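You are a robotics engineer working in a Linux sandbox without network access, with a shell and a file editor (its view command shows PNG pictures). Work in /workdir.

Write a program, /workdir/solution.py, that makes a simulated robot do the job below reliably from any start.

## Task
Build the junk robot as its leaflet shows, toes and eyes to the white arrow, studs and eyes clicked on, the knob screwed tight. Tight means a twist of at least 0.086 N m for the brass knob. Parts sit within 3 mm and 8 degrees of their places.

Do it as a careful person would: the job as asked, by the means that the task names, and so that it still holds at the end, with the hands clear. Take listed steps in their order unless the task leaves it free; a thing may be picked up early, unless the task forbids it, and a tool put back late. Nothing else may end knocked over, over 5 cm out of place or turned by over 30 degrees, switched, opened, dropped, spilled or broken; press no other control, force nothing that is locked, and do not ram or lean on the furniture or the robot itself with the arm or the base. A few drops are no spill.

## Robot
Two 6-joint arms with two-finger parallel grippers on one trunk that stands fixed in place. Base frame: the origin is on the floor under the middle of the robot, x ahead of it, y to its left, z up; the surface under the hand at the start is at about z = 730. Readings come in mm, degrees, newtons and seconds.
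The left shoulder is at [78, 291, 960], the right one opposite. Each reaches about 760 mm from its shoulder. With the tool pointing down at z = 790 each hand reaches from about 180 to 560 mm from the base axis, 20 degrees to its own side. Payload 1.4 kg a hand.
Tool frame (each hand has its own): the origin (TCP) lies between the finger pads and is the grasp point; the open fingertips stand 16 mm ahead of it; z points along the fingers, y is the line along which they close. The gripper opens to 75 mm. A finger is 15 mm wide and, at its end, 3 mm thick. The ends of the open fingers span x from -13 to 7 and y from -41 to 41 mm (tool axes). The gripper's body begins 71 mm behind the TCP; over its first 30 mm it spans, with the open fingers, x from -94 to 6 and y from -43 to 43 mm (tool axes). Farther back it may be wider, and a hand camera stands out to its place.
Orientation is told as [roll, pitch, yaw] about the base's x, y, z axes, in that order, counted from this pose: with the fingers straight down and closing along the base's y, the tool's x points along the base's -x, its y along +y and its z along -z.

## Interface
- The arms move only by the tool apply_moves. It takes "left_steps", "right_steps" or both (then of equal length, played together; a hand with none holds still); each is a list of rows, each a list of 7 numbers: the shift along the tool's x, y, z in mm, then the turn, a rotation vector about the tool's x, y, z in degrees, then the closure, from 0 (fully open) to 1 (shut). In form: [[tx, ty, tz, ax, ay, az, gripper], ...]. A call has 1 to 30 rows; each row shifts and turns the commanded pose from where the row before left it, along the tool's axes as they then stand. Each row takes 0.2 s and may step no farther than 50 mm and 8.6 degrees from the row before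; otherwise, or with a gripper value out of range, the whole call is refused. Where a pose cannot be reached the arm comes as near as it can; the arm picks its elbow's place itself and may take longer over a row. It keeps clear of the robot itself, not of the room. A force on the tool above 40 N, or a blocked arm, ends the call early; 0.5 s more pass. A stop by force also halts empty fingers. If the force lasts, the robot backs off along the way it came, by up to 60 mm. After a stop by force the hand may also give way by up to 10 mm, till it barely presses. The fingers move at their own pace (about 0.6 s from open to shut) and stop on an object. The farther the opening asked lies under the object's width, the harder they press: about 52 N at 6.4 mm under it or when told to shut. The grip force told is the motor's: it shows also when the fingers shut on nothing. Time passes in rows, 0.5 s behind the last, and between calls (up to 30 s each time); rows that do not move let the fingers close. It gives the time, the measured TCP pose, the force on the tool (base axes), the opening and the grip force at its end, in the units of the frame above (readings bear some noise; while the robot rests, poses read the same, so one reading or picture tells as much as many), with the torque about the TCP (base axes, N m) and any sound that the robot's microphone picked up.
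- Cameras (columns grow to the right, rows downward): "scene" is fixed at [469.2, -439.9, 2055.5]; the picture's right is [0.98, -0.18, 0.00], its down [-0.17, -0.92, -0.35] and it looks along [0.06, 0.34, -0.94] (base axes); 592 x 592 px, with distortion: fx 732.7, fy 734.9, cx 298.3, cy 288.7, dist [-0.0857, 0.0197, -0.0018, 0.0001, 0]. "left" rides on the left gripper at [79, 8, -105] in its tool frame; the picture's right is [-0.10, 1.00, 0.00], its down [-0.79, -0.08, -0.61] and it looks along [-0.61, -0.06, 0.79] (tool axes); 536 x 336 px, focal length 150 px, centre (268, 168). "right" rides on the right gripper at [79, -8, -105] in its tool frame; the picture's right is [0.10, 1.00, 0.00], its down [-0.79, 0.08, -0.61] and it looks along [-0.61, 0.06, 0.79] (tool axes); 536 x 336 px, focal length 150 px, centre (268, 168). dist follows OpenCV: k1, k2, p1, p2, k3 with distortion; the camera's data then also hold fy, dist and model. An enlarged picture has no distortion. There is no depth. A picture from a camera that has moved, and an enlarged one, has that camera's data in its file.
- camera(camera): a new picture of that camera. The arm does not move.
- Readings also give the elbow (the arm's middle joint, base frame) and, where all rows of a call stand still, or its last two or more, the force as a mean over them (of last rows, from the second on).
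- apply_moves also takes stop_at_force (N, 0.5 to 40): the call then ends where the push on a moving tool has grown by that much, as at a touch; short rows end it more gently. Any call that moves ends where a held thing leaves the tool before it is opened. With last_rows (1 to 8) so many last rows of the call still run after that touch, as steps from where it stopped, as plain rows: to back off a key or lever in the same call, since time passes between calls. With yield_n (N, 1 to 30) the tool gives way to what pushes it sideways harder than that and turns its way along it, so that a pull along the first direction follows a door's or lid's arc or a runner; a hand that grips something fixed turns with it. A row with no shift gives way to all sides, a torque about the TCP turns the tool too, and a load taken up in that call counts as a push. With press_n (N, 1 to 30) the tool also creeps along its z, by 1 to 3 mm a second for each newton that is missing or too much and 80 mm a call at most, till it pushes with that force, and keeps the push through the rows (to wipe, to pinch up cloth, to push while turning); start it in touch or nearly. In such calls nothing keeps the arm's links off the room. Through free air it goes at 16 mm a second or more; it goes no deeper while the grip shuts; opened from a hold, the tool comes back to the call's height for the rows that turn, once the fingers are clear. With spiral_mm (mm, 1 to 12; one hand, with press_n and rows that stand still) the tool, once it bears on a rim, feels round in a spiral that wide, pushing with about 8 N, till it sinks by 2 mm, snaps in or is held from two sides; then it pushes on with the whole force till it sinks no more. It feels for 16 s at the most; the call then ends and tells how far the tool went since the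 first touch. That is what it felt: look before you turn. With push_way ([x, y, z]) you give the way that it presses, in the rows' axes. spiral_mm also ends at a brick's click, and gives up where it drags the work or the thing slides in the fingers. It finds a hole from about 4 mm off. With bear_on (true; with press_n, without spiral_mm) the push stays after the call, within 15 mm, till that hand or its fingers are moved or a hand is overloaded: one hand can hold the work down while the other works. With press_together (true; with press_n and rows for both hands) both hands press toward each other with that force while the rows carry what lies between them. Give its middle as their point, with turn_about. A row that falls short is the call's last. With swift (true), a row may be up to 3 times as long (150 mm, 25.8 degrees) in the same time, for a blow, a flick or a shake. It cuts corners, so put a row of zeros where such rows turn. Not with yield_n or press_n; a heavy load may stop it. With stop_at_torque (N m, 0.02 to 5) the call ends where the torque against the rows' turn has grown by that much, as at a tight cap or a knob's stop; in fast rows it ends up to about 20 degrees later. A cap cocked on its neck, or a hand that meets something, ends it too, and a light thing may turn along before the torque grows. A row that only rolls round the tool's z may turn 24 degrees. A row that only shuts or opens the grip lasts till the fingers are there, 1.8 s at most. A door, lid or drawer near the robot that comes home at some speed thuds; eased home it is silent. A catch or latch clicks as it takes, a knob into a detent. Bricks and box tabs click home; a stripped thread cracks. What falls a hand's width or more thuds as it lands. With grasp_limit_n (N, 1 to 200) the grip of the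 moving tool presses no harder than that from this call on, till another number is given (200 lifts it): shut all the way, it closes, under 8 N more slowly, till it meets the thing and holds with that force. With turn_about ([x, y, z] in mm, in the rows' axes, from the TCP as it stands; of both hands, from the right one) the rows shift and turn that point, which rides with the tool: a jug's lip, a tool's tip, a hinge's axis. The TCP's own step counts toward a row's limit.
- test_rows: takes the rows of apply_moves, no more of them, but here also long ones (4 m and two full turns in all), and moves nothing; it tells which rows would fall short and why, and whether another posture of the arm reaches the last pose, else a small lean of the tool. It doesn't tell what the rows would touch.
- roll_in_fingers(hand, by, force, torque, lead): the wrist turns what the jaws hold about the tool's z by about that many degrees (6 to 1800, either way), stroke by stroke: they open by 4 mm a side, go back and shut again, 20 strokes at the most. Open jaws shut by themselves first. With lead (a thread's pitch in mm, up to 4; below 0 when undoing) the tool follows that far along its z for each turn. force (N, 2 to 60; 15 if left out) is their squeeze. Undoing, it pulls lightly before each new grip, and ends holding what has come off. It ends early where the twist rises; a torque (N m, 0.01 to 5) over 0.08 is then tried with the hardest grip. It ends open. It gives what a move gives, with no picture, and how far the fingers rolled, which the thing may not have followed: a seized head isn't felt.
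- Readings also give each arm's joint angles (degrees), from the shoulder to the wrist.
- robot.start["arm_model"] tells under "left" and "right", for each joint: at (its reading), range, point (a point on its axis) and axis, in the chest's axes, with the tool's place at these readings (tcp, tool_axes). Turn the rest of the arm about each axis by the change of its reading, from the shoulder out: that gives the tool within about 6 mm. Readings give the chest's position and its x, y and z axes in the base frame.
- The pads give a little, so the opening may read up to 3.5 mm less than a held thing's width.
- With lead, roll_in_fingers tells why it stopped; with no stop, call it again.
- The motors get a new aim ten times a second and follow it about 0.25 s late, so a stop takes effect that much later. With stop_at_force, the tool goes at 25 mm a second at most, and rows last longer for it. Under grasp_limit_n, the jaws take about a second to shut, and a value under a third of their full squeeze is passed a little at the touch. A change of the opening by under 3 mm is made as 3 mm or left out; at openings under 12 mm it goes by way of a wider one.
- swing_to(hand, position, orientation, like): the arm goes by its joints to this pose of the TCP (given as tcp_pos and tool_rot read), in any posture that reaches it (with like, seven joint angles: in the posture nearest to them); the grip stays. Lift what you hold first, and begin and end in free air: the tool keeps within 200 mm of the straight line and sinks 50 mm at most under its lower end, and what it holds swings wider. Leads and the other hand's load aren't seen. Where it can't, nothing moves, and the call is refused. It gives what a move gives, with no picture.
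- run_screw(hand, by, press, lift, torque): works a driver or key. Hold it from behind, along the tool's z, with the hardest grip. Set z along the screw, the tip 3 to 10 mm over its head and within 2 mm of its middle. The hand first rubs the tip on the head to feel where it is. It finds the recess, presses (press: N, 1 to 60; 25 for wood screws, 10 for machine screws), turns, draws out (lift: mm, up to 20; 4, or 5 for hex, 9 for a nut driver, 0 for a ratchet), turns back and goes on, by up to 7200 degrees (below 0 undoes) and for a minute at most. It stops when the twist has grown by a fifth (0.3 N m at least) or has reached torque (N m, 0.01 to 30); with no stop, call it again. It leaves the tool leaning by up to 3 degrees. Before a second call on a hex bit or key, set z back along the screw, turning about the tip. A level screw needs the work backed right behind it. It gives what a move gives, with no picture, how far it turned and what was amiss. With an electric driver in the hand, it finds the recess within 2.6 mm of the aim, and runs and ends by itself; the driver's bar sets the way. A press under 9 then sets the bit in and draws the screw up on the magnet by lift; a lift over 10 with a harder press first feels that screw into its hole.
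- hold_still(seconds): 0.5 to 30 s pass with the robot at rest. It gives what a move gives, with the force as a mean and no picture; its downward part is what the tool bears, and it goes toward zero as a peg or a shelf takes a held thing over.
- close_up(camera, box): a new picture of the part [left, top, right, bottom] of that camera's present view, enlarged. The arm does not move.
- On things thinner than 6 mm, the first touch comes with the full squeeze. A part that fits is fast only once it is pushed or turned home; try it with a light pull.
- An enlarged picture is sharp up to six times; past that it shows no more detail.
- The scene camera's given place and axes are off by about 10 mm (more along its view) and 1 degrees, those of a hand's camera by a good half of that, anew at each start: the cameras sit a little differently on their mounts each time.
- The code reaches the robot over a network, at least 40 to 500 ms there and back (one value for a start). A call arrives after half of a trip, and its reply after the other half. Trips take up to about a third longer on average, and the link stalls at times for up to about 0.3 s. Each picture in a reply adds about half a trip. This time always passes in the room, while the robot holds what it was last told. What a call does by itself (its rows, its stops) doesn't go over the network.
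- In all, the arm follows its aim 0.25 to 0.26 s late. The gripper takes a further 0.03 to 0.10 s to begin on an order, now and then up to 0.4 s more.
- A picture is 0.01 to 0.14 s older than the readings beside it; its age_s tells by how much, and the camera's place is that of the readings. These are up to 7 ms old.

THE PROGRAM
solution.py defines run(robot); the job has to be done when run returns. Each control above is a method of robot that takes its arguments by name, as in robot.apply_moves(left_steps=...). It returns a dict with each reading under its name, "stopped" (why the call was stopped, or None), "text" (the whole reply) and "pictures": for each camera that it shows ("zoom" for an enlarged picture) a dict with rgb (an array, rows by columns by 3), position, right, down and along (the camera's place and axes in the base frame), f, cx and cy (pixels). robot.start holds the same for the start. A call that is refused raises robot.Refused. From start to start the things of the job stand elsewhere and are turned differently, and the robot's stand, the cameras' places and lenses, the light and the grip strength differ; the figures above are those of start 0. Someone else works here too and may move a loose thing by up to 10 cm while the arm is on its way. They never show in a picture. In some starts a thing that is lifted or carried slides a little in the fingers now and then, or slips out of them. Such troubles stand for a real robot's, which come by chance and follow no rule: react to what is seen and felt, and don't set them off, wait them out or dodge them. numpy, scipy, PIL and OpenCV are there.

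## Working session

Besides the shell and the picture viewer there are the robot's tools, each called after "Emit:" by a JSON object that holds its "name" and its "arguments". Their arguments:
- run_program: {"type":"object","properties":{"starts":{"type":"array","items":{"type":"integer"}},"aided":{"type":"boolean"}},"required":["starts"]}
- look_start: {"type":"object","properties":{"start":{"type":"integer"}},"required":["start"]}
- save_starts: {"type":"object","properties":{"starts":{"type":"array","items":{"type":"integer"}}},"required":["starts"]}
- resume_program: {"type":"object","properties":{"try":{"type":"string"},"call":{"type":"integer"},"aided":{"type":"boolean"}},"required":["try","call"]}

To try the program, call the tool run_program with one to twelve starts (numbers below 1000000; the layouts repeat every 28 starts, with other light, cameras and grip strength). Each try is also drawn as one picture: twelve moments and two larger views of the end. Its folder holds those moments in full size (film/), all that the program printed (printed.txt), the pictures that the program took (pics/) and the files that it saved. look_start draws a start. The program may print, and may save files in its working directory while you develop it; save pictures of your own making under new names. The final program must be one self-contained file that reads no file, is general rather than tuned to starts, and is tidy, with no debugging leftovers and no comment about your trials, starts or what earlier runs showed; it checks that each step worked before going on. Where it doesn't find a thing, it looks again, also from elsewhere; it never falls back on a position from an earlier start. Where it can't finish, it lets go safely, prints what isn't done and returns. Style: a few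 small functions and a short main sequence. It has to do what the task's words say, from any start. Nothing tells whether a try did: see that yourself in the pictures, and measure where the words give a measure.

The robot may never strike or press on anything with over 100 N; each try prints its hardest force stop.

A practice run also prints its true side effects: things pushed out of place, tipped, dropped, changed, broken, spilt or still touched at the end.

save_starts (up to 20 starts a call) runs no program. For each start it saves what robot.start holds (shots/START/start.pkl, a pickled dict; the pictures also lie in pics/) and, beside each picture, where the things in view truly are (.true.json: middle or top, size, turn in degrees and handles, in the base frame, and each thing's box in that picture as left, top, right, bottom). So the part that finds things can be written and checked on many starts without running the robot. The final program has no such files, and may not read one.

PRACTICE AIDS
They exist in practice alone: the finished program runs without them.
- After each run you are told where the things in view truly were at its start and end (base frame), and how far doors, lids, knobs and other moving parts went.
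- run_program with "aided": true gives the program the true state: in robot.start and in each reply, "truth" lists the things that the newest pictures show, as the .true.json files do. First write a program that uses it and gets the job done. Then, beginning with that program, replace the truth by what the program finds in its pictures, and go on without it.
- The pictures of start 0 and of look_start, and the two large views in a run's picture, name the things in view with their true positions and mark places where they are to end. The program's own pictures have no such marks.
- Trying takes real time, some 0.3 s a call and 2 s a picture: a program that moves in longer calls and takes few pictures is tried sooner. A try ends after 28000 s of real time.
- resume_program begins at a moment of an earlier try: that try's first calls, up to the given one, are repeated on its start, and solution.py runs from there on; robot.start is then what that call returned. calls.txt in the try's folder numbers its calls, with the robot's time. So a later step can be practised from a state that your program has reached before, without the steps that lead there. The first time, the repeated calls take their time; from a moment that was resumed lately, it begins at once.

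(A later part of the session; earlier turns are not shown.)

```bash
cd /workdir/dev; cat src/1_geo.py src/2_shape.py src/3_parts.py
```

```text
"""Build the junk robot. Lengths are in mm, angles in radians, poses are 4 x 4 matrices."""
from copy import copy
from functools import cache

import cv2
import numpy as np
from scipy.linalg import block_diag
from scipy.spatial import ConvexHull
from scipy.spatial.transform import Rotation

DEG = np.pi / 180
X, Y, Z = EYE = np.eye(3)
DOWN = np.diag([-1.0, 1.0, -1.0])
RANDOM = np.random.default_rng(0)


class Trouble(Exception):
    """A step did not work out."""


# ---------------------------------------------------------------- geometry

def norm(v):
    return np.sqrt(np.square(v).sum(-1))


def unit(v):
    return v / (norm(v)[..., None] + 1e-12)


def rot(v):
    return cv2.Rodrigues(np.asarray(v, float))[0]


def rotvec(R):
    return Rotation.from_matrix(R).as_rotvec()


def pose(R=EYE, p=(0, 0, 0)):
    T = np.eye(4)
    T[:3, :3], T[:3, 3] = R, p
    return T


def shift(p):
    return pose(EYE, p)


def inv(T):
    return pose(T[:3, :3].T, -T[:3, 3] @ T[:3, :3])


def apply(T, points):
    return np.asarray(points) @ T[:3, :3].T + T[:3, 3]


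def about(centre, turn):
    """The motion that turns by a rotation vector about a point."""
    R = rot(turn)
    return pose(R, centre - R @ centre)


def twisted(T, x):
    """T shifted by x[:3] and turned about its own origin by x[3:]."""
    return pose(rot(x[3:]) @ T[:3, :3], T[:3, 3] + x[:3])


def twist(A, B):
    """The x for which twisted(A, x) is B."""
    return np.r_[B[:3, 3] - A[:3, 3], rotvec(B[:3, :3] @ A[:3, :3].T)]


def arccos(c):
    return np.arccos(np.minimum(np.maximum(c, -1), 1))


def angle(a, b):
    return arccos((unit(a) * unit(b)).sum(-1))


def heading(v):
    return np.arctan2(v[1], v[0])


def wrap(a):
    return (a + np.pi) % (2 * np.pi) - np.pi
# ---------------------------------------------------------------- shapes

def lathe(*profile, at=(0, 0, 0), along=Z, sides=None):
    """Corners of a round piece with the profile (radius, height), ..."""
    sides = sides or 4 * int(2 * np.sqrt(round(max(r for r, h in profile))) + 1)
    t = np.arange(sides) * 2 * np.pi / sides
    ring = np.c_[np.cos(t), np.sin(t), 0 * t] @ rot(np.cross(Z, along) * np.pi / 2).T
    return np.vstack([r * ring + h * along for r, h in profile]) + at


def box(x, y, z, bevel=0.0):
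    """Corners of a box with the given spans."""
    corners = np.array([[a, b, c] for a in x for b in y for c in z], float)
    inward = np.sign(corners.mean(0) - corners) * bevel
    return np.vstack([corners + inward * (1 - keep) for keep in EYE]) if bevel else corners


class Piece:
    """A convex solid of one colour."""

    def __init__(self, colour, corners):
        self.colour, self.hull = colour, ConvexHull(corners)
        self.corners = self.hull.points
        self.planes = np.unique(self.hull.equations.round(5), axis=0)
        self.centre = (self.corners.max(0) + self.corners.min(0)) / 2
        self.half, self.radius = np.ptp(self.corners, axis=0) / 2, norm(self.corners - self.centre).max()

    def distance(self, points):
        return (points @ self.planes[:, :3].T + self.planes[:, 3]).max(1)

    def edges(self, step):
        """Rows of point, tangent and the normals of the two faces that meet there."""
        hull, normal = self.hull, self.hull.equations[:, :3]
        f, k = np.nonzero(hull.neighbors > np.arange(len(normal))[:, None])
        g = hull.neighbors[f, k]
        a, b = (self.corners[hull.simplices[f, (k + i) % 3]] for i in (1, 2))
        count = np.ceil(norm(b - a) / step).astype(int) * ((normal[f] * normal[g]).sum(1) < 1 - 1e-6)
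        e = np.repeat(np.arange(len(f)), count)
        t = (np.arange(len(e)) - (np.cumsum(count) - count)[e] + 0.5) / count[e]
        return np.c_[a[e] + (b - a)[e] * t[:, None], unit(b - a)[e], normal[f[e]], normal[g[e]]]

    def skin(self, step):
        """Rows of point and normal, spread over the surface."""
        faces = self.corners[self.hull.simplices]
        area = norm(np.cross(faces[:, 1] - faces[:, 0], faces[:, 2] - faces[:, 0])) / 2
        f = RANDOM.choice(len(area), int(area.sum() / step ** 2) + 1, p=area / area.sum())
        share = RANDOM.dirichlet([1, 1, 1], len(f))
        return np.c_[(faces[f] * share[..., None]).sum(1), self.hull.equations[f, :3]]


class Shape:
    """A union of convex pieces, with samples of its edges and its surface."""

    def __init__(self, *pieces, step=1.0, crease=0.5, berth=0.0):
        self.pieces, self.crease, self.berth = [Piece(*p) for p in pieces], crease, berth
        self.colours = np.array([COLOURS[p.colour] for p in self.pieces])
        self.edges = self.outside([p.edges(step) for p in self.pieces])
        self.skin = self.outside([p.skin(1.5 * step) for p in self.pieces])
        self.corners = np.vstack([p.corners for p in self.pieces])
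        self.centre = (self.corners.max(0) + self.corners.min(0)) / 2
        self.radius = norm(self.corners - self.centre).max()
        points = np.vstack([self.edges[:, :3], self.skin[:, :3]])
        self.cloud = points[np.unique(points // (4 * step), axis=0, return_index=True)[1]]

    def outside(self, samples):
        rows = np.vstack([np.c_[s, np.full(len(s), k)] for k, s in enumerate(samples)])
        for piece in self.pieces:
            rows = rows[piece.distance(rows[:, :3]) > -0.02]
        return RANDOM.permutation(rows)

    def hides(self, eye, rays, lengths):
        """Which of the rays from the eye meet the shape before their end."""
        hidden = np.zeros(len(rays), bool)
        for piece in self.pieces:
            i = np.flatnonzero(passes(eye, rays, lengths, piece.centre, piece.radius) & ~hidden)
            if len(i):
                slope = rays[i] @ piece.planes[:, :3].T + 1e-12
                t = -(piece.planes[:, :3] @ eye + piece.planes[:, 3] + 0.04) / slope
                enter, leave = np.where(slope < 0, t, -1e9).max(1), np.where(slope > 0, t, 1e9).min(1)
                hidden[i] = (enter < leave) & (enter < lengths[i]) & (enter > 0)
        return hidden


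def passes(eye, rays, lengths, centre, radius):
    t = rays @ (centre - eye)
    return ((centre - eye) @ (centre - eye) - t * t < radius ** 2) & (t - radius < lengths) & (t + radius > 0)


class Body:
    """A shape (or a camera) at a pose, which is None while unknown. It moves along with its carrier."""

    def __init__(self, shape, T):
        self.shape, self.local, self.carrier = shape, T, None

    @property
    def T(self):
        return self.carrier.T @ self.local if self.carrier else self.local

    @T.setter
    def T(self, T):
        self.local = inv(self.carrier.T) @ T if self.carrier else T

    @property
    def centre(self):
        return apply(self.T, self.shape.centre)

    def attach(self, carrier):
        T, self.carrier = self.T, carrier
        self.T = T

    def rides(self, other):
        return self is other or bool(self.carrier) and self.carrier.rides(other)


def clearance(movers, obstacles, enough=15.0):
    """The least distance between two sets of bodies, less their berths; never more than enough."""
    centres = np.array([b.centre for b in obstacles])
    radii = np.array([b.shape.radius + b.shape.berth for b in obstacles])
    for a in movers:
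        for n in np.flatnonzero(norm(centres - a.centre) - radii < a.shape.radius + a.shape.berth + enough):
            small, large = sorted((a, obstacles[n]), key=lambda b: b.shape.radius)
            points, berth = apply(inv(large.T) @ small.T, small.shape.cloud), small.shape.berth + large.shape.berth
            for piece in large.shape.pieces:
                near = points[(abs(points - piece.centre) < piece.half + enough + berth).all(1)]
                if len(near):
                    enough = min(enough, piece.distance(near).min() - berth)
    return enough
# Red over green and blue over green (as logarithms, the board being neutral), their slack, least and most brightness.
COLOURS = {"teal": (-0.45, -0.03, 0.07, -1.4, -0.1), "steel": (0.02, -0.04, 0.06, -1.2, 0.8),
           "brass": (0.2, -0.62, 0.06, -1.3, 0.7), "copper": (0.5, -0.45, 0.06, -1.3, 0.6),
           "blue": (-0.36, 0.38, 0.1, -1.4, 0.3), "iron": (0.08, -0.055, 0.035, -1.4, -0.4),
           "white": (0.035, -0.065, 0.025, -0.6, 0.8), "cream": (0.05, -0.13, 0.025, -0.9, 0.7),
           "wood": (0.18, -0.27, 0.04, -1.0, 0.5), "red": (0.82, -0.04, 0.08, -1.5, 0.2),
           "dark": (0, 0, 9, -9, -0.6), "finger": (0.02, -0.04, 0.1, -9, -0.3), "any": (0, 0, 9, -9, 9)}


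class Kind(Shape):
    """A sort of part. Its origin is the mouth of its hole, its z runs up the hole, its front is -y.

    rests: the ways in which it can lie; grips: where the fingers can take it, as (point, width, bearings of closing);
    plain: it has no front; swing: by how many degrees it may be turned on its peg when it is let go.
    """

    def __init__(self, name, *pieces, rests=(0, 90, 180), grips=(), plain=True, ends_alike=False, swing=0):
        super().__init__(*pieces)
        self.name, self.grips, self.plain, self.ends_alike = name, grips, plain, ends_alike
        self.swing = 180 if plain else swing
        self.rests = [rot(np.multiply(r if np.ndim(r) else r * Y, DEG)) for r in rests]


def bore(radius, height):
    return "dark", lathe((radius, -0.1), (radius, height + 0.1), sides=16)


def pin(colour, radius, start, end, **where):
    return colour, lathe((radius, start), (radius, end - 1.5), (radius - 1, end), sides=12, **where)


def cog(colour, radius, hole):
    tooth = np.array([[x, s * w, z] for x, w in ((radius - 3.3, 1.9), (radius, 1.05)) for s in (1, -1) for z in (0, 2.95)])
    return [(colour, lathe((8, 1), (8, 11.2), (7.2, 12))), (colour, lathe((radius - 2.8, 0), (radius - 2.8, 3))),
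            bore(hole, 12), *[(colour, tooth @ rot(Z * k * np.pi / 7)) for k in range(14)]]


ALL_ROUND = None
STAND = Kind("iron stand", ("iron", lathe((62, 0), (62, 7.7), (54.8, 15.9))),
             ("white", [[x, y, z] for x, y in ((-7.1, -40), (7.1, -40), (0, -50.2)) for z in (15.9, 16.1)]),
             *[pin("steel", 3, 15, 98.2, at=(x, 0, 0)) for x in (-19, 19)],
             rests=[0], grips=[((0, 0, 141), 45.8, [90])], plain=False)
SHOE = Kind("copper shoe", ("copper", lathe((11.6, 0), (12, 0.4), (12, 11.2), (11.1, 12.1))),
            ("copper", np.vstack([box((-11.5, 11.5), (-15, -7), (0, 10), 1.4)] + [
                lathe((8.5, 0), (10.5, 2), (10.5, 8.5), (9.1, 10), at=(x, -22.9, 0)) for x in (-1.8, 1.8)])),
            bore(3.3, 12.1), rests=(0, 90, -90, 180), plain=False,
            grips=[((0, -12, 6), 24, [0]), ((0, 0, 6), 24, [-15, 15]), ((0, -10.7, 5.5), 45.4, [80, 90, 100])])
REEL = Kind("red reel", ("red", lathe((12.35, 1), (12.35, 31))), ("wood", lathe((12.95, 0), (12.95, 2.5))),
            ("wood", lathe((12.95, 29.5), (12.95, 32))), bore(3.3, 32),
            rests=(0, 90), grips=[((0, 0, 20), 26, ALL_ROUND)], ends_alike=True)
CHINA = Kind("china bead", ("cream", lathe((8.05, 0), (10.55, 2), (10.95, 5), (10.95, 9), (10.55, 12), (8.05, 14))),
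             ("any", bore(3.3, 14)[1]), rests=(0, 90), grips=[((0, 0, 7), 22, ALL_ROUND)], ends_alike=True)
TIN = Kind("tea tin", ("teal", box((-36.9, 36.9), (-22, 22), (0, 61))),
           ("steel", box((-37.9, 37.9), (-22.9, 22.9), (60.1, 69.9), 1)), pin("steel", 3, 68, 164.4),
           pin("brass", 2.5, 20, 37, at=(0, 0, 42), along=-Y),
           *[pin("brass", 2.5, 35, 57, at=(0, 0, 49), along=s * X) for s in (1, -1)],
           *[pin("brass", 2.5, 68, 77, at=(x, 0, 0)) for x in (-29, 29)],
           rests=(0, 90 * X, -75 * X), grips=[((0, 0, 110), 6, ALL_ROUND)], plain=False)
STUD = Kind("shoulder stud", ("brass", lathe((7.45, 0), (7.45, 7.9), (6.5, 9.9), (3.8, 11.5), (0.5, 12))), bore(2.8, 5),
            grips=[((0, 0, 5), 15, ALL_ROUND)])
COG = Kind("red cog", *cog("red", 16, 2.8), rests=(0, 135, 180),
           grips=[((0, 0, 9), 16, ALL_ROUND), ((0, 0, 1), 32, ALL_ROUND)])
LIMB = Kind("spring arm", ("brass", lathe((7.9, 0), (8.7, 0.8), (8.7, 11.2), (7.9, 12))),
            ("any", lathe((4.6, 7), (4.6, 56), at=(0, 0, 6), along=-Y)), bore(2.8, 12),
            ("brass", box((-8.2, 8.2), (-64, -55.2), (0, 12), 0.8)),
            *[("brass", box((s * 8, s * 5.3), (-76, -63), (1.8, 10.2), 0.6)) for s in (1, -1)],
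            rests=(0, 90), plain=False, ends_alike=True, swing=90,
            grips=[((0, 0, 6), 17.4, [0, -20, 20, -40, 40]), ((0, -66, 6), 16.4, [0]), ((0, -30, 6), 9.2, [0])])
COLLAR = Kind("collar cog", *cog("brass", 16.95, 3.3), rests=(0, 135, 180),
              grips=[((0, 0, 9), 16, ALL_ROUND), ((0, 0, 1), 34, ALL_ROUND)])
HEAD = Kind("spice tin", ("cream", box((-25, 25), (-18, 18), (0, 36), 0.4)), ("any", bore(3.3, 36)[1]),
            *[pin("brass", 2.5, 17, 25, at=(x, 0, 23), along=-Y) for x in (-12.5, 12.5)],
            rests=(0, 90, -90, 180, -90 * X), plain=False,
            grips=[((0, 0, 24), 50, [0]), ((0, 0, 36), 36, [90]), ((0, 0, 28), 61, [-36, 36])])
EYEBALL = Kind("eye", ("white", lathe((9.5, 0), (9.5, 9), (8.5, 10))),
               ("dark", lathe((4.9, 9), (4.9, 10.1), (4.5, 10.8))), bore(2.8, 5), grips=[((0, 0, 5), 19, ALL_ROUND)])
DOME = Kind("bell dome", ("copper", lathe((21.95, 0), (21.95, 9.9), (18.75, 16.3), (12.95, 20.6), (5, 22))), bore(3.3, 22),
            rests=(0, 180), grips=[((0, 0, 6), 44, ALL_ROUND)])
BLUE = Kind("blue bead", ("blue", lathe((7.05, 0), (8.7, 1.6), (9.45, 4.5), (9.45, 9.5), (8.7, 12.4), (7.05, 14))),
            bore(3.3, 14), rests=(0, 90), grips=[((0, 0, 7), 19, ALL_ROUND)], ends_alike=True)
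KNOB = Kind("brass knob", ("brass", lathe((8, 4.5), (12.7, 8.3), (12.7, 16.2), (11.4, 19), (5, 21.3), (0.5, 22))),
            ("brass", lathe((6.95, 0), (6.95, 7))), bore(3.3, 5),
            rests=(0, 55, 90, 165), grips=[((0, 0, 12.5), 25.5, ALL_ROUND)])

FINGER = Shape(("finger", [[6, 0, 16], [-7, 0, 16], [5, 2.8, 16], [-6, 1.5, 16],
                           [6, 1.8, -60], [-74.3, 1.8, -60], [5, 16.3, -60], [-73.3, 3.3, -60]]),
               ("finger", [[5, 3, -2], [-15, 1.5, -2], [5.3, 3.7, -2], [4.8, 28, -60], [5, 3, -60], [-70, 3, -60]]),
               ("finger", [[x, y, z] for x, z, thick in ((-45, -27, 3), (-95, -60, 8), (-95, -70, 8), (-20, -62, 26),
                                                         (5, -70, 28), (0, -27, 5)) for y in (2, thick)]),
               crease=-1)
HAND = Shape(("finger", box((-95, 7), (-44, 44), (-101, -69))),
             ("finger", box((-76, -12), (-32, 32), (-200, -100), 8)), step=3, berth=5)
LENS = Shape(("finger", box((-12, 12), (-12, 12), (-16, 0))), step=1, berth=9)
STALK = Shape(("finger", box((-15, 65), (-10, 10), (-122, -104))), step=2, berth=5)
WRIST = Shape(("finger", box((-32, 106), (-40, 40), (-35, 85), 12)), step=3, berth=8)
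FOREARM = Shape(("finger", box((-35, 280), (-40, 40), (-10, 95), 15)), step=4, berth=8)
UPPER_ARM = Shape(("finger", box((-35, 35), (-42, 42), (-35, 300), 15)), step=4, berth=8)
BOARD_LEVEL = 742
BOARD = Shape(("any", box((-250, 250), (-165, 165), (-12, 0))), step=4)
TABLE = Shape(("any", box((-900, 900), (-900, 900), (-90, -12))), step=50)
SURROUNDS = Shape(("any", [[x, y, z] for x in (-270, 330) for y, z in ((185, -12), (400, -12), (260, 290))]),
                  ("any", box((420, 900), (-900, 900), (-12, 900))), step=50, berth=5)
TRUNK = Shape(("finger", box((-200, 135), (-400, 400), (780, 900))),
              ("finger", box((-200, 40), (-120, 120), (900, 1050))), step=20, berth=26)
```

```bash
cd /workdir/dev; cat src/4_vision.py src/6_arm.py
```

```text
# ---------------------------------------------------------------- fitting shapes to pictures

def spread(shift_mm, turn_deg):
    return np.r_[np.broadcast_to(shift_mm, 3), np.broadcast_to(turn_deg, 3) * DEG]


def spread_in(T, shift_mm, turn_deg):
    """The covariance of a spread that is given along the axes of T."""
    axes = block_diag(T[:3, :3], T[:3, :3]) * spread(shift_mm, turn_deg)
    return axes @ axes.T


def flat(shift_mm, turn_deg):
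    return spread([shift_mm, shift_mm, 0.001], [0.001, 0.001, turn_deg])


class View:
    """An enlarged picture and the camera that took it."""

    def __init__(self, picture, camera):
        self.rgb, self.f, self.camera = picture["rgb"], picture["f"], camera
        self.middle = np.array([picture["cx"], picture["cy"]]) - 0.5
        self.size = np.array(self.rgb.shape[1::-1])
        self.smooth = cv2.GaussianBlur(self.rgb.astype(np.float32), (0, 0), 0.7)

    def pixels(self, points):
        c = apply(inv(self.camera.T), points)
        return c[..., :2] / np.maximum(c[..., 2:], 1) * self.f + self.middle

    def colours(self, pixels):
        return cv2.remap(self.smooth, pixels.astype(np.float32), None, cv2.INTER_LINEAR,
                         borderMode=cv2.BORDER_REPLICATE) * self.camera.gain

    def inside(self, pixels, margin=3):
        return ((pixels > margin) & (pixels < self.size - 1 - margin)).all(-1)

    def covers(self, body):
        depth = apply(inv(self.camera.T), body.centre)[2] - body.shape.radius
        return depth < 10 or self.inside(self.pixels(body.centre), -1.5 * self.f * body.shape.radius / depth)


def tints(rgb):
    red, green, blue = np.moveaxis(np.log(rgb + 12), -1, 0)
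    return red - green, blue - green, (red + green + blue) / 3 - np.float32(np.log(140))


def likeness(tint, colour):
    """From 0 to 1, how well tints go with an entry of COLOURS; glare may have paled them."""
    (a, b, light), (red, blue, slack, least, most) = tint, colour
    depth = np.clip((a * red + b * blue) / (red ** 2 + blue ** 2 + 1e-9), 0.9 - 6 * np.minimum(slack, 0.06), 1.3)
    off = ((a - depth * red) ** 2 + (b - depth * blue) ** 2) / slack ** 2
    return np.exp(-0.5 * (off + ((light - np.clip(light, least, most)) / 0.15) ** 2))


def visible(eye, points, bodies):
    """Which points none of the bodies hide from the eye."""
    rays, lengths, seen = unit(points - eye), norm(points - eye), np.ones(len(points), bool)
    for body in bodies:
        i = np.flatnonzero(passes(eye, rays, lengths, body.centre, body.shape.radius) & seen)
        if len(i):
            seen[i] = ~body.shape.hides(apply(inv(body.T), eye), rays[i] @ body.T[:3, :3], lengths[i])
    return seen


def outline(view, body, others, most=250):
    """Points on a body's visible outline and creases: place, pixel, outward direction, piece."""
    eye, rows, R = view.camera.T[:3, 3], body.shape.edges, body.T[:3, :3]
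    back = unit(apply(inv(body.T), eye) - rows[:, :3])
    f, g = (back * rows[:, 6:9]).sum(1), (back * rows[:, 9:12]).sum(1)
    sharp = (rows[:, 6:9] * rows[:, 9:12]).sum(1) < body.shape.crease
    rows = rows[(f * g < 0) | ((f > 0.15) & (g > 0.15) & sharp)]
    points = apply(body.T, rows[:, :3])
    pixels = view.pixels(points)
    i = np.flatnonzero(view.inside(pixels))
    i = i[np.sort(np.unique(pixels[i] // 2 @ [1, 4096], return_index=True)[1])[:2 * most]]
    i = i[visible(eye, points[i], {body, *others})][:most]
    rows, points, pixels = rows[i], points[i], pixels[i]
    across = unit(view.pixels(points + 0.01 * rows[:, 3:6] @ R.T) - pixels)[:, ::-1] * [1, -1]
    out = view.pixels(points + 0.01 * (rows[:, 6:9] + rows[:, 9:12]) @ R.T) - pixels
    return points, pixels, across * np.sign((out * across).sum(1))[:, None], rows[:, -1].astype(int)


def contrast(a, b):
    """How much two colours differ; shading counts little."""
    d = a - b
    grey = d.mean(-1, keepdims=True)
    return norm(2 * (d - grey) + 0.6 * grey)


def edges_near(view, pixels, across, expected, reach):
    """Edges of the picture across each outline point: which point, offset in pixels, strength."""
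    line = pixels[:, None] + across[:, None] * np.arange(-reach - 2, reach + 3)[:, None]
    side = across[:, None, ::-1] * [1, -1]
    left, right = view.colours(line - side), view.colours(line + side)
    colour = (left + right) / 2
    slope = np.maximum(contrast(colour[:, 2:], colour[:, :-2]) - contrast(left, right)[:, 1:-1], 0)
    a, b, c = slope[:, :-2], slope[:, 1:-1], slope[:, 2:]
    level = b / (colour[:, 2:-2].mean(2) + 25)
    i, k = np.nonzero((b >= a) & (b > c) & (level > 0.02))
    offset = k - reach + (a - c)[i, k] / (2 * (a - 2 * b + c)[i, k])
    inner, outer = (likeness(tints(colour[i, k + n]), expected[i].T) if len(i) else 0 for n in (0, 4))
    vivid = norm(expected[i, :2]) > 0.25
    level = level[i, k] * (0.25 + 0.75 * inner) * (1 - 0.5 * outer * vivid)
    return i, offset, level / (level + 0.06) * (0.7 + 0.3 * inner)


def search(J, i, offset, strength, reach, covariance):
    """The change of poses, drawn from their spread, that lays most outline points on edges."""
    table = np.zeros((len(J), 2 * reach + 3), np.float32)
    table[i, np.rint(offset).astype(int) + reach + 1] = strength ** 2
    some = RANDOM.permutation(len(J))[:200]
    tries = RANDOM.standard_normal((1000, J.shape[1])) @ np.linalg.cholesky(covariance).T
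    for blur in np.maximum(reach / np.array([4, 6, 9, 13, 20]), 0.8):
        wide = cv2.GaussianBlur(cv2.dilate(table[some], np.ones((1, 2 * int(blur) + 1))), (0, 1), blur)
        wide[:, [0, -1]] = 0
        column = np.clip(np.rint(tries @ J[some].T).astype(int) + reach + 1, 0, 2 * reach + 2)
        best = tries[np.argsort(-wide[np.arange(len(some)), column].sum(1))[:50]]
        a, b, c = best[RANDOM.integers(0, 50, (3, 950))]
        tries = np.vstack([best, a + 0.4 * (b - c)])
    return best[0]


def fit(views, bodies, free, others=(), reaches=(12, 5, 3)):
    """Move the free bodies and cameras until the outlines of the bodies lie on the pictures' edges.

    free gives for each the spread of its shift and turn. Returns each body's share of matched outline.
    """
    covariance = block_diag(*[np.diag(np.square(s)) if np.ndim(s) == 1 else s for s in free.values()])
    prior, x = np.linalg.inv(covariance), np.zeros(len(covariance))
    before = [(b.local @ inv(b.T), b.T) for b in free]
    for reach in reaches:
        found, total = [], 0
        for view in views:
            for n, body in enumerate(bodies):
                points, pixels, across, piece = outline(view, body, [*bodies, *others]) if view.covers(body) else [[]] * 4
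                if len(points) < 4:
                    continue
                c = apply(inv(view.camera.T), points)
                g = np.c_[across, -(across * c[:, :2]).sum(1) / c[:, 2]] * view.f / c[:, 2:] @ view.camera.T[:3, :3].T
                J = np.hstack([np.c_[g, np.cross(points - b.T[:3, 3], g)] * (body.rides(b) - (b is view.camera))
                               for b in free])
                i, offset, strength = edges_near(view, pixels, across, body.shape.colours[piece], reach)
                found.append((J, np.full(len(J), n), i + total, offset, strength))
                total += len(J)
        if not found:
            return np.zeros(len(bodies))
        J, owner, i, offset, strength = map(np.concatenate, zip(*found))
        step = search(J, i, offset, strength, reach, covariance) if reach == reaches[0] > 6 else 0 * x
        for blur in np.geomspace(max(reach / 5, 1), max(reach / 12, 0.7), 6):
            pull = strength ** 2 * np.exp(-0.5 * ((offset - (J @ step)[i]) / blur) ** 2)
            weight = np.bincount(i, pull, total)
            aim = np.bincount(i, pull * offset, total) / (weight + 1e-12)
            weight = weight / (weight + 0.15)
            A = J.T * weight / (2 * blur) ** 2
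            step = np.linalg.solve(A @ J + prior, A @ aim - prior @ x)
        x += step
        for b, (to_carrier, T), change in zip(free, before, x.reshape(-1, 6)):
            b.local = to_carrier @ twisted(T, change)
    return np.bincount(owner, weight, len(bodies)) / (np.bincount(owner, minlength=len(bodies)) + 5)


def surface(view, body, others, most=300):
    """Colours seen on a body's visible surface, and the piece of each."""
    eye, rows = view.camera.T[:3, 3], body.shape.skin
    rows = rows[(unit(apply(inv(body.T), eye) - rows[:, :3]) * rows[:, 3:6]).sum(1) > 0.25]
    rows = rows[view.inside(view.pixels(apply(body.T, rows[:, :3])))][:most]
    rows = rows[visible(eye, apply(body.T, rows[:, :3]), {body, *others})]
    if not len(rows):
        return np.zeros((0, 3)), np.zeros(0, int)
    return view.colours(view.pixels(apply(body.T, rows[None, :, :3])))[0], rows[:, -1].astype(int)


def colour_match(views, body, others):
    """From 0 to 1, how well the pictures show a body's colours where it is thought to be."""
    colours, piece = map(np.concatenate, zip(*[surface(view, body, others) for view in views]))
    names = np.array([p.colour for p in body.shape.pieces])[piece]
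    like = likeness(tints(colours), body.shape.colours[piece].T)
    groups = [like[names == name] for name in set(names) - {"any"}]
    return sum(g.sum() / np.sqrt(len(g)) for g in groups) / (sum(np.sqrt(len(g)) for g in groups) + 0.5)
# ---------------------------------------------------------------- the arms

LINKS = ((Z, (0, 0, 0)), (Y, (20, 0, 0)), (Y, (0, 0, 264)), (Y, (245, 0, 60)), (Z, (74, 0, 0)), (X, (0, 0, 0)))
FLANGE = pose(rot(Y * np.pi / 2), (166.35, 0, -44.05))
LOWEST = np.array([-135, -80, -54, -80, -81, -111]) * DEG
HIGHEST = np.array([135, 110, 79, 81, 81, 111]) * DEG
FRICTION = np.array([0.3, 1.4, 1.1, 1.0, 0.9, 0.75]) * DEG
STIFFNESS = np.array([75, 78, 80, 13, 13, 13]) * 1000.0
BREAKAWAY = np.array([0.7, 2.6, 2.1, 1.7, 1.3, 1.4]) * DEG


def frames(q):
    """The poses of an arm's links and, last, of its tool, seen from its shoulder."""
    chain = [np.eye(4)]
    for (axis, offset), turn in zip(LINKS, q):
        chain.append(chain[-1] @ pose(rot(axis * turn), offset))
    return chain[1:] + [chain[-1] @ FLANGE]


def joints(T):
    """The joint angles for one tool pose or many, seen from the shoulder; beyond the limits where out of reach."""
    def turned(a, b, by):
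        return a * np.cos(by) + b * np.sin(by), b * np.cos(by) - a * np.sin(by)

    x, y, z, p = T[..., :3, :].T
    wrist = p - 166.35 * z - 44.05 * x
    swing = heading(wrist)
    (zx, zy), (yx, yy) = turned(z[0], z[1], swing), turned(y[0], y[1], swing)
    pitch, aside = np.arctan2(-z[2], zx), np.pi / 2 - arccos(zy)
    yz, yx = turned(y[2], yx, pitch)
    out, up = np.hypot(*wrist[:2]) - 20 - 74 * np.cos(pitch), wrist[2] + 74 * np.sin(pitch)
    upper, fore, span = 264, np.hypot(245, 60), np.hypot(out, up)
    shoulder = np.arctan2(out, up) - arccos((upper ** 2 + span ** 2 - fore ** 2) / (2 * upper * span))
    elbow = np.arctan2(245, -60) - arccos((upper ** 2 + fore ** 2 - span ** 2) / (2 * upper * fore))
    return np.array([swing, shoulder, elbow, pitch - shoulder - elbow, aside, np.arctan2(yz, turned(yx, yy, aside)[1])]).T


def levers(q):
    """The lever in metres with which the hand's weight bears on each joint."""
    q, pitch = q.T, q[..., 1:4].sum(-1)
    wrist, none = (0.074 + 0.09 * np.cos(q[4])) * np.cos(pitch), 0 * pitch
    elbow = wrist / 2 + 0.252 * np.cos(q[1] + q[2] - 0.24)
    return np.array([none, elbow + 0.4 * np.sin(q[1]), elbow, wrist, -0.09 * np.sin(q[4]) * np.sin(pitch), none]).T


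def leeway(q):
    """How far the joints are from their limits; below zero where they cannot be taken."""
    return np.minimum(q - LOWEST, HIGHEST - q).min(-1)


def fingers(T, gap):
    return [Body(FINGER, T @ pose(np.diag([1, s, 1]), Y * s * gap / 2)) for s in (1, -1)]


class Camera(Body):
    def __init__(self, robot, name):
        self.robot, self.name, self.data = robot, name, robot.start["pictures"][name]
        axes = Rotation.from_matrix(np.array([self.data[k] for k in ("right", "down", "along")]).T)
        super().__init__(None, pose(axes.as_matrix(), self.data["position"]))
        self.size, self.gain = np.array(self.data["rgb"].shape[1::-1]), np.ones(3, np.float32)

    def pixels(self, points):
        c = apply(inv(self.T), points)
        u = c[..., :2] / np.maximum(c[..., 2:], 1)
        u = u * (1 + self.data.get("dist", [0])[0] * np.minimum(norm(u), 1)[..., None] ** 2)
        return u * self.data["f"] + [self.data["cx"], self.data["cy"]]

    def zoom(self, middle, half):
        half = self.size * np.clip(np.max(half / self.size), 1 / 12, 1 / 2)
        middle = np.clip(middle, half, self.size - half)
        corners = [int(round(v)) for v in (*(middle - half), *(middle + half))]
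        return View(self.robot.close_up(camera=self.name, box=corners)["pictures"]["zoom"], self)

    def view(self, centre, radius):
        """A picture of what lies within a radius of a point."""
        pixels = self.pixels(centre + radius * np.vstack([self.T[:3, :2].T, -self.T[:3, :2].T]))
        return self.zoom(pixels.mean(0), np.ptp(pixels, axis=0) / 2)


class Arm:
    """One arm: its readings, what it was told, and how its true pose differs from the one read."""

    def __init__(self, robot, side, crew):
        self.robot, self.side, self.crew, self.sign = robot, side, crew, 1 if side == "left" else -1
        self.shoulder, self.camera = np.array([60.0, 300 * self.sign, 960]), Camera(robot, side)
        self.errors, self.bias, self.sightings = np.zeros(21), np.zeros(6), []
        self.lead, self.breakaway = np.array([-FRICTION, FRICTION]), np.array([BREAKAWAY, BREAKAWAY])
        self.held, self.opening = None, 75.0
        self.mount = inv(shift(self.shoulder) @ self.pose_read(robot.start)) @ self.camera.T
        self.read(robot.start)
        self.told = self.q

    def pose_read(self, reply):
        R = Rotation.from_euler("xyz", reply[self.side + "_tool_rot"], degrees=True).as_matrix() @ DOWN
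        return pose(R, reply[self.side + "_tcp_pos"] - self.shoulder)

    def read(self, reply):
        self.q, self.gap = joints(self.pose_read(reply)), reply[self.side + "_finger_gap"]
        self.force = np.array(reply[self.side + "_contact_force"])
        self.refresh()

    def refresh(self):
        self.camera.T = self.tool(self.q) @ self.mount

    @property
    def T(self):
        return self.camera.T @ inv(self.mount)

    @property
    def hold(self):
        """The pose of the held part in the tool's frame."""
        return self.mount @ self.held.local

    def believe_camera(self):
        """Take the camera's fitted pose as true for the postures near this one."""
        self.bias = self.bias + (self.solve(self.T) - self.q).clip(-0.1, 0.1)

    def links(self, q, errors=None):
        e = self.errors if errors is None else errors
        q = q + e[3:9] + (self.bias if errors is None else 0)
        chain = shift(self.shoulder + e[:3]) @ frames(q + e[9:15] * levers(q))
        chain[-1] = chain[-1] @ pose(rot(e[18:]), e[15:18])
        return chain

    def tool(self, q):
        """Where the tool truly is when the joints read q."""
        return self.links(q)[-1]

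    def solve(self, T):
        """What the joints read when the tool truly is at T."""
        e = self.errors
        q = joints(shift(-self.shoulder - e[:3]) @ T @ inv(pose(rot(e[18:]), e[15:18])))
        return q - e[9:15] * levers(q) - e[3:9] - self.bias

    def hand(self, T, gap):
        return fingers(T, gap) + [Body(HAND, T), Body(STALK, T), Body(LENS, T @ self.mount)]

    def bodies(self, q=None, gap=None, laden=True):
        chain = self.links(self.q if q is None else q)
        load = [Body(self.held.shape, chain[-1] @ self.hold)] if self.held and laden else []
        return self.hand(chain[-1], gap or self.gap) + load + [Body(WRIST, chain[3]), Body(FOREARM, chain[2])]

    def whole(self, laden=True):
        return self.bodies(laden=laden) + [Body(UPPER_ARM, self.links(self.q)[1])]

    def call(self, control, **arguments):
        try:
            reply = getattr(self.robot, control)(**arguments)
        except self.robot.Refused as refusal:
            raise Trouble(refusal) from None
        for arm in self.crew:
            arm.read(reply)
        return reply

    def resync(self):
        """Make the commanded pose known again: it becomes the pose read."""
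        self.told, T = self.q, frames(self.q)[-1]
        turn = Rotation.from_matrix(T[:3, :3] @ DOWN).as_euler("xyz", degrees=True)
        self.call("swing_to", hand=self.side, position=(T[:3, 3] + self.shoulder).tolist(), orientation=turn.tolist())

    def play(self, commands, **options):
        """Send joint commands, one a row."""
        path = [self.told]
        for q in commands:
            x = twist(frames(path[-1])[-1], frames(q)[-1])
            path += list(np.linspace(path[-1], q, int(max(norm(x[:3]) / 47, norm(x[3:]) / DEG / 8.2)) + 2)[1:])
        for first in range(0, len(path) - 1, 30):
            chunk = path[first:first + 31]
            steps = [inv(frames(a)[-1]) @ frames(b)[-1] for a, b in zip(chunk, chunk[1:])]
            rows = [np.r_[s[:3, 3], rotvec(s[:3, :3]) / DEG, 1 - self.opening / 75].tolist() for s in steps]
            reply = self.call("apply_moves", **{self.side + "_steps": rows}, **options)
            self.told = chunk[-1]
            if reply["stopped"] or "short by" in reply["text"]:
                self.resync()
                raise Trouble(reply["stopped"] or f"the {self.side} arm falls short")
        return reply

    def glide(self, way, pace=30.0, free=True, **options):
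        """Go through joint waypoints at pace mm a row, leading each joint by its friction."""
        path = [self.q]
        for q in np.clip(way, LOWEST - 3 * DEG, HIGHEST + 3 * DEG):
            d = abs(q - path[-1])
            lengths = [twist(frames(a)[-1], frames(a + (q - path[-1]) / 20)[-1]) for a in np.linspace(path[-1], q, 4)]
            rows = max(max(norm(t[:3]), norm(t[3:]) * 300) for t in lengths) * 20 / pace
            path += list(np.linspace(path[-1], q, int(max(rows, d.max() * 150 / pace)) + 2)[1:])
        path, sense, turned = np.array(path), np.zeros(6), self.q
        commands = []
        for n in range(1, len(path)):
            ahead = np.where(abs(path[n] - turned) > 0.1 * DEG, np.sign(path[n] - turned), 0)
            sense, turned = np.where(ahead, ahead, sense), np.where(ahead, path[n], turned)
            lead = self.lead.mean(0) + sense * np.ptp(self.lead, axis=0) / 2
            if n == 1 or abs(lead - (commands[-1] - path[n - 1])).max() > DEG:
                commands.append(path[n - 1] + (self.lead.mean(0) + lead) / 2)
            commands.append(path[n] + lead)
        reply = self.play(commands + [commands[-1]] * 2 + [path[-1] + self.lead.mean(0)], **options)
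        if free:
            miss = np.clip(path[-1] - self.q, -0.6 * DEG, 0.6 * DEG)
            self.lead += 0.5 * miss * [sense < 0, sense > 0]
            self.lead = np.clip(self.lead * [[-1], [1]], 0.1 * FRICTION, 2.2 * FRICTION) * [[-1], [1]]
        return reply

    def go(self, T, pace, free=True, **options):
        """Take the tool to a pose by the straight way."""
        x = twist(self.T, T)
        count = int(max(norm(x[:3]), norm(x[3:]) * 150) / 15) + 1
        return self.glide([self.solve(twisted(self.T, x * (n + 1) / count)) for n in range(count)], pace, free, **options)

    def circle(self, centre, turn, pace, sink=0.0):
        """Swing the tool round the upright line through a point."""
        poses = [shift(-Z * sink) @ about(centre, Z * t) @ self.T for t in np.linspace(0, turn, int(abs(turn) * 4) + 2)]
        return self.glide([self.solve(T) for T in poses[1:]], pace, free=False)

    def nudge(self, change):
        """Turn joints by a fraction of a degree, each with a short pulse past its friction."""
        before, side, sense = self.q, (change > 0).astype(int), np.sign(change)
        rest = before + self.lead.mean(0)
        self.play([rest + sense * self.breakaway[side, range(6)] + 2 * np.clip(change, -0.8 * DEG, 0.8 * DEG), rest + change])
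        self.breakaway[side, range(6)] += np.clip(1.2 * sense * (change - (self.q - before)), -0.4 * DEG, 0.3 * DEG)
        self.breakaway = np.clip(self.breakaway, 0.4 * BREAKAWAY, 1.7 * BREAKAWAY)

    def sway(self, q, point):
        """How a point (in the tool's frame) moves with each joint."""
        chain = self.links(q)
        axes = [T[:3, :3] @ axis for T, (axis, _) in zip(chain, LINKS)]
        return np.cross(axes, apply(chain[-1], point) - chain[:-1, :3, 3])

    def stroke(self, q, point, way):
        """The one joint that moves a point most nearly that way: its turn for a mm, and the way it truly goes."""
        sway = self.sway(q, point)
        n = np.argmax(abs(sway @ way) / (norm(sway) + 25))
        sense = np.sign(sway[n] @ way)
        return np.eye(6)[n] * sense / norm(sway[n]), unit(sway[n]) * sense

    def trim(self, goal, points, axis, across, along):
        """Nudge the tool until points (in the tool's frame) are where the goal has them, within the two tolerances."""
        W = ((EYE - np.outer(axis, axis)) / across + np.outer(axis, axis) / along) / np.sqrt(len(points))
        wrist = [3, 4, 5][:1 + len(points)]
        for n in range(14):
            miss = ((apply(goal, points) - apply(self.T, points)) @ W).ravel()
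            if norm(miss) < 1:
                log("  trim", n, np.linalg.solve(W, miss[:3]))
                return True
            J, choices = np.hstack([self.sway(self.q, point) @ W for point in points]), []
            for used, price in ((wrist, 0), (wrist + [0], 0.3), (wrist + [1], 0.6), (wrist + [2], 0.6)):
                change = np.zeros(6)
                change[used] = np.linalg.solve(J[used] @ J[used].T + 200 * np.eye(len(used)), J[used] @ miss)
                choices.append((norm(change @ J - miss) ** 2 + 800 * change @ change + price, change))
            change = min(choices, key=lambda c: c[0])[1]
            self.nudge(change * (norm(J) * abs(change) > 0.4) / max(1, abs(change).max() / (1.5 * DEG)))
        log("  trim failed", np.linalg.solve(W, miss[:3]))
        return False

    def push(self, force, point):
        """Press with a force at a point (in the tool's frame), then ease off."""
        lead = self.sway(self.q, point) @ force / STIFFNESS
        ramp = np.r_[np.linspace(0, 1, int(norm(force) / 2) + 2), 1, 1, 1, 0.7, 0.4, 0.1]
        return self.play(self.q + self.lead.mean(0) + np.outer(ramp, lead))

    def grip(self, opening, **options):
        self.opening = float(np.clip(opening, 0, 75))
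        return self.play([self.told], **options)
```

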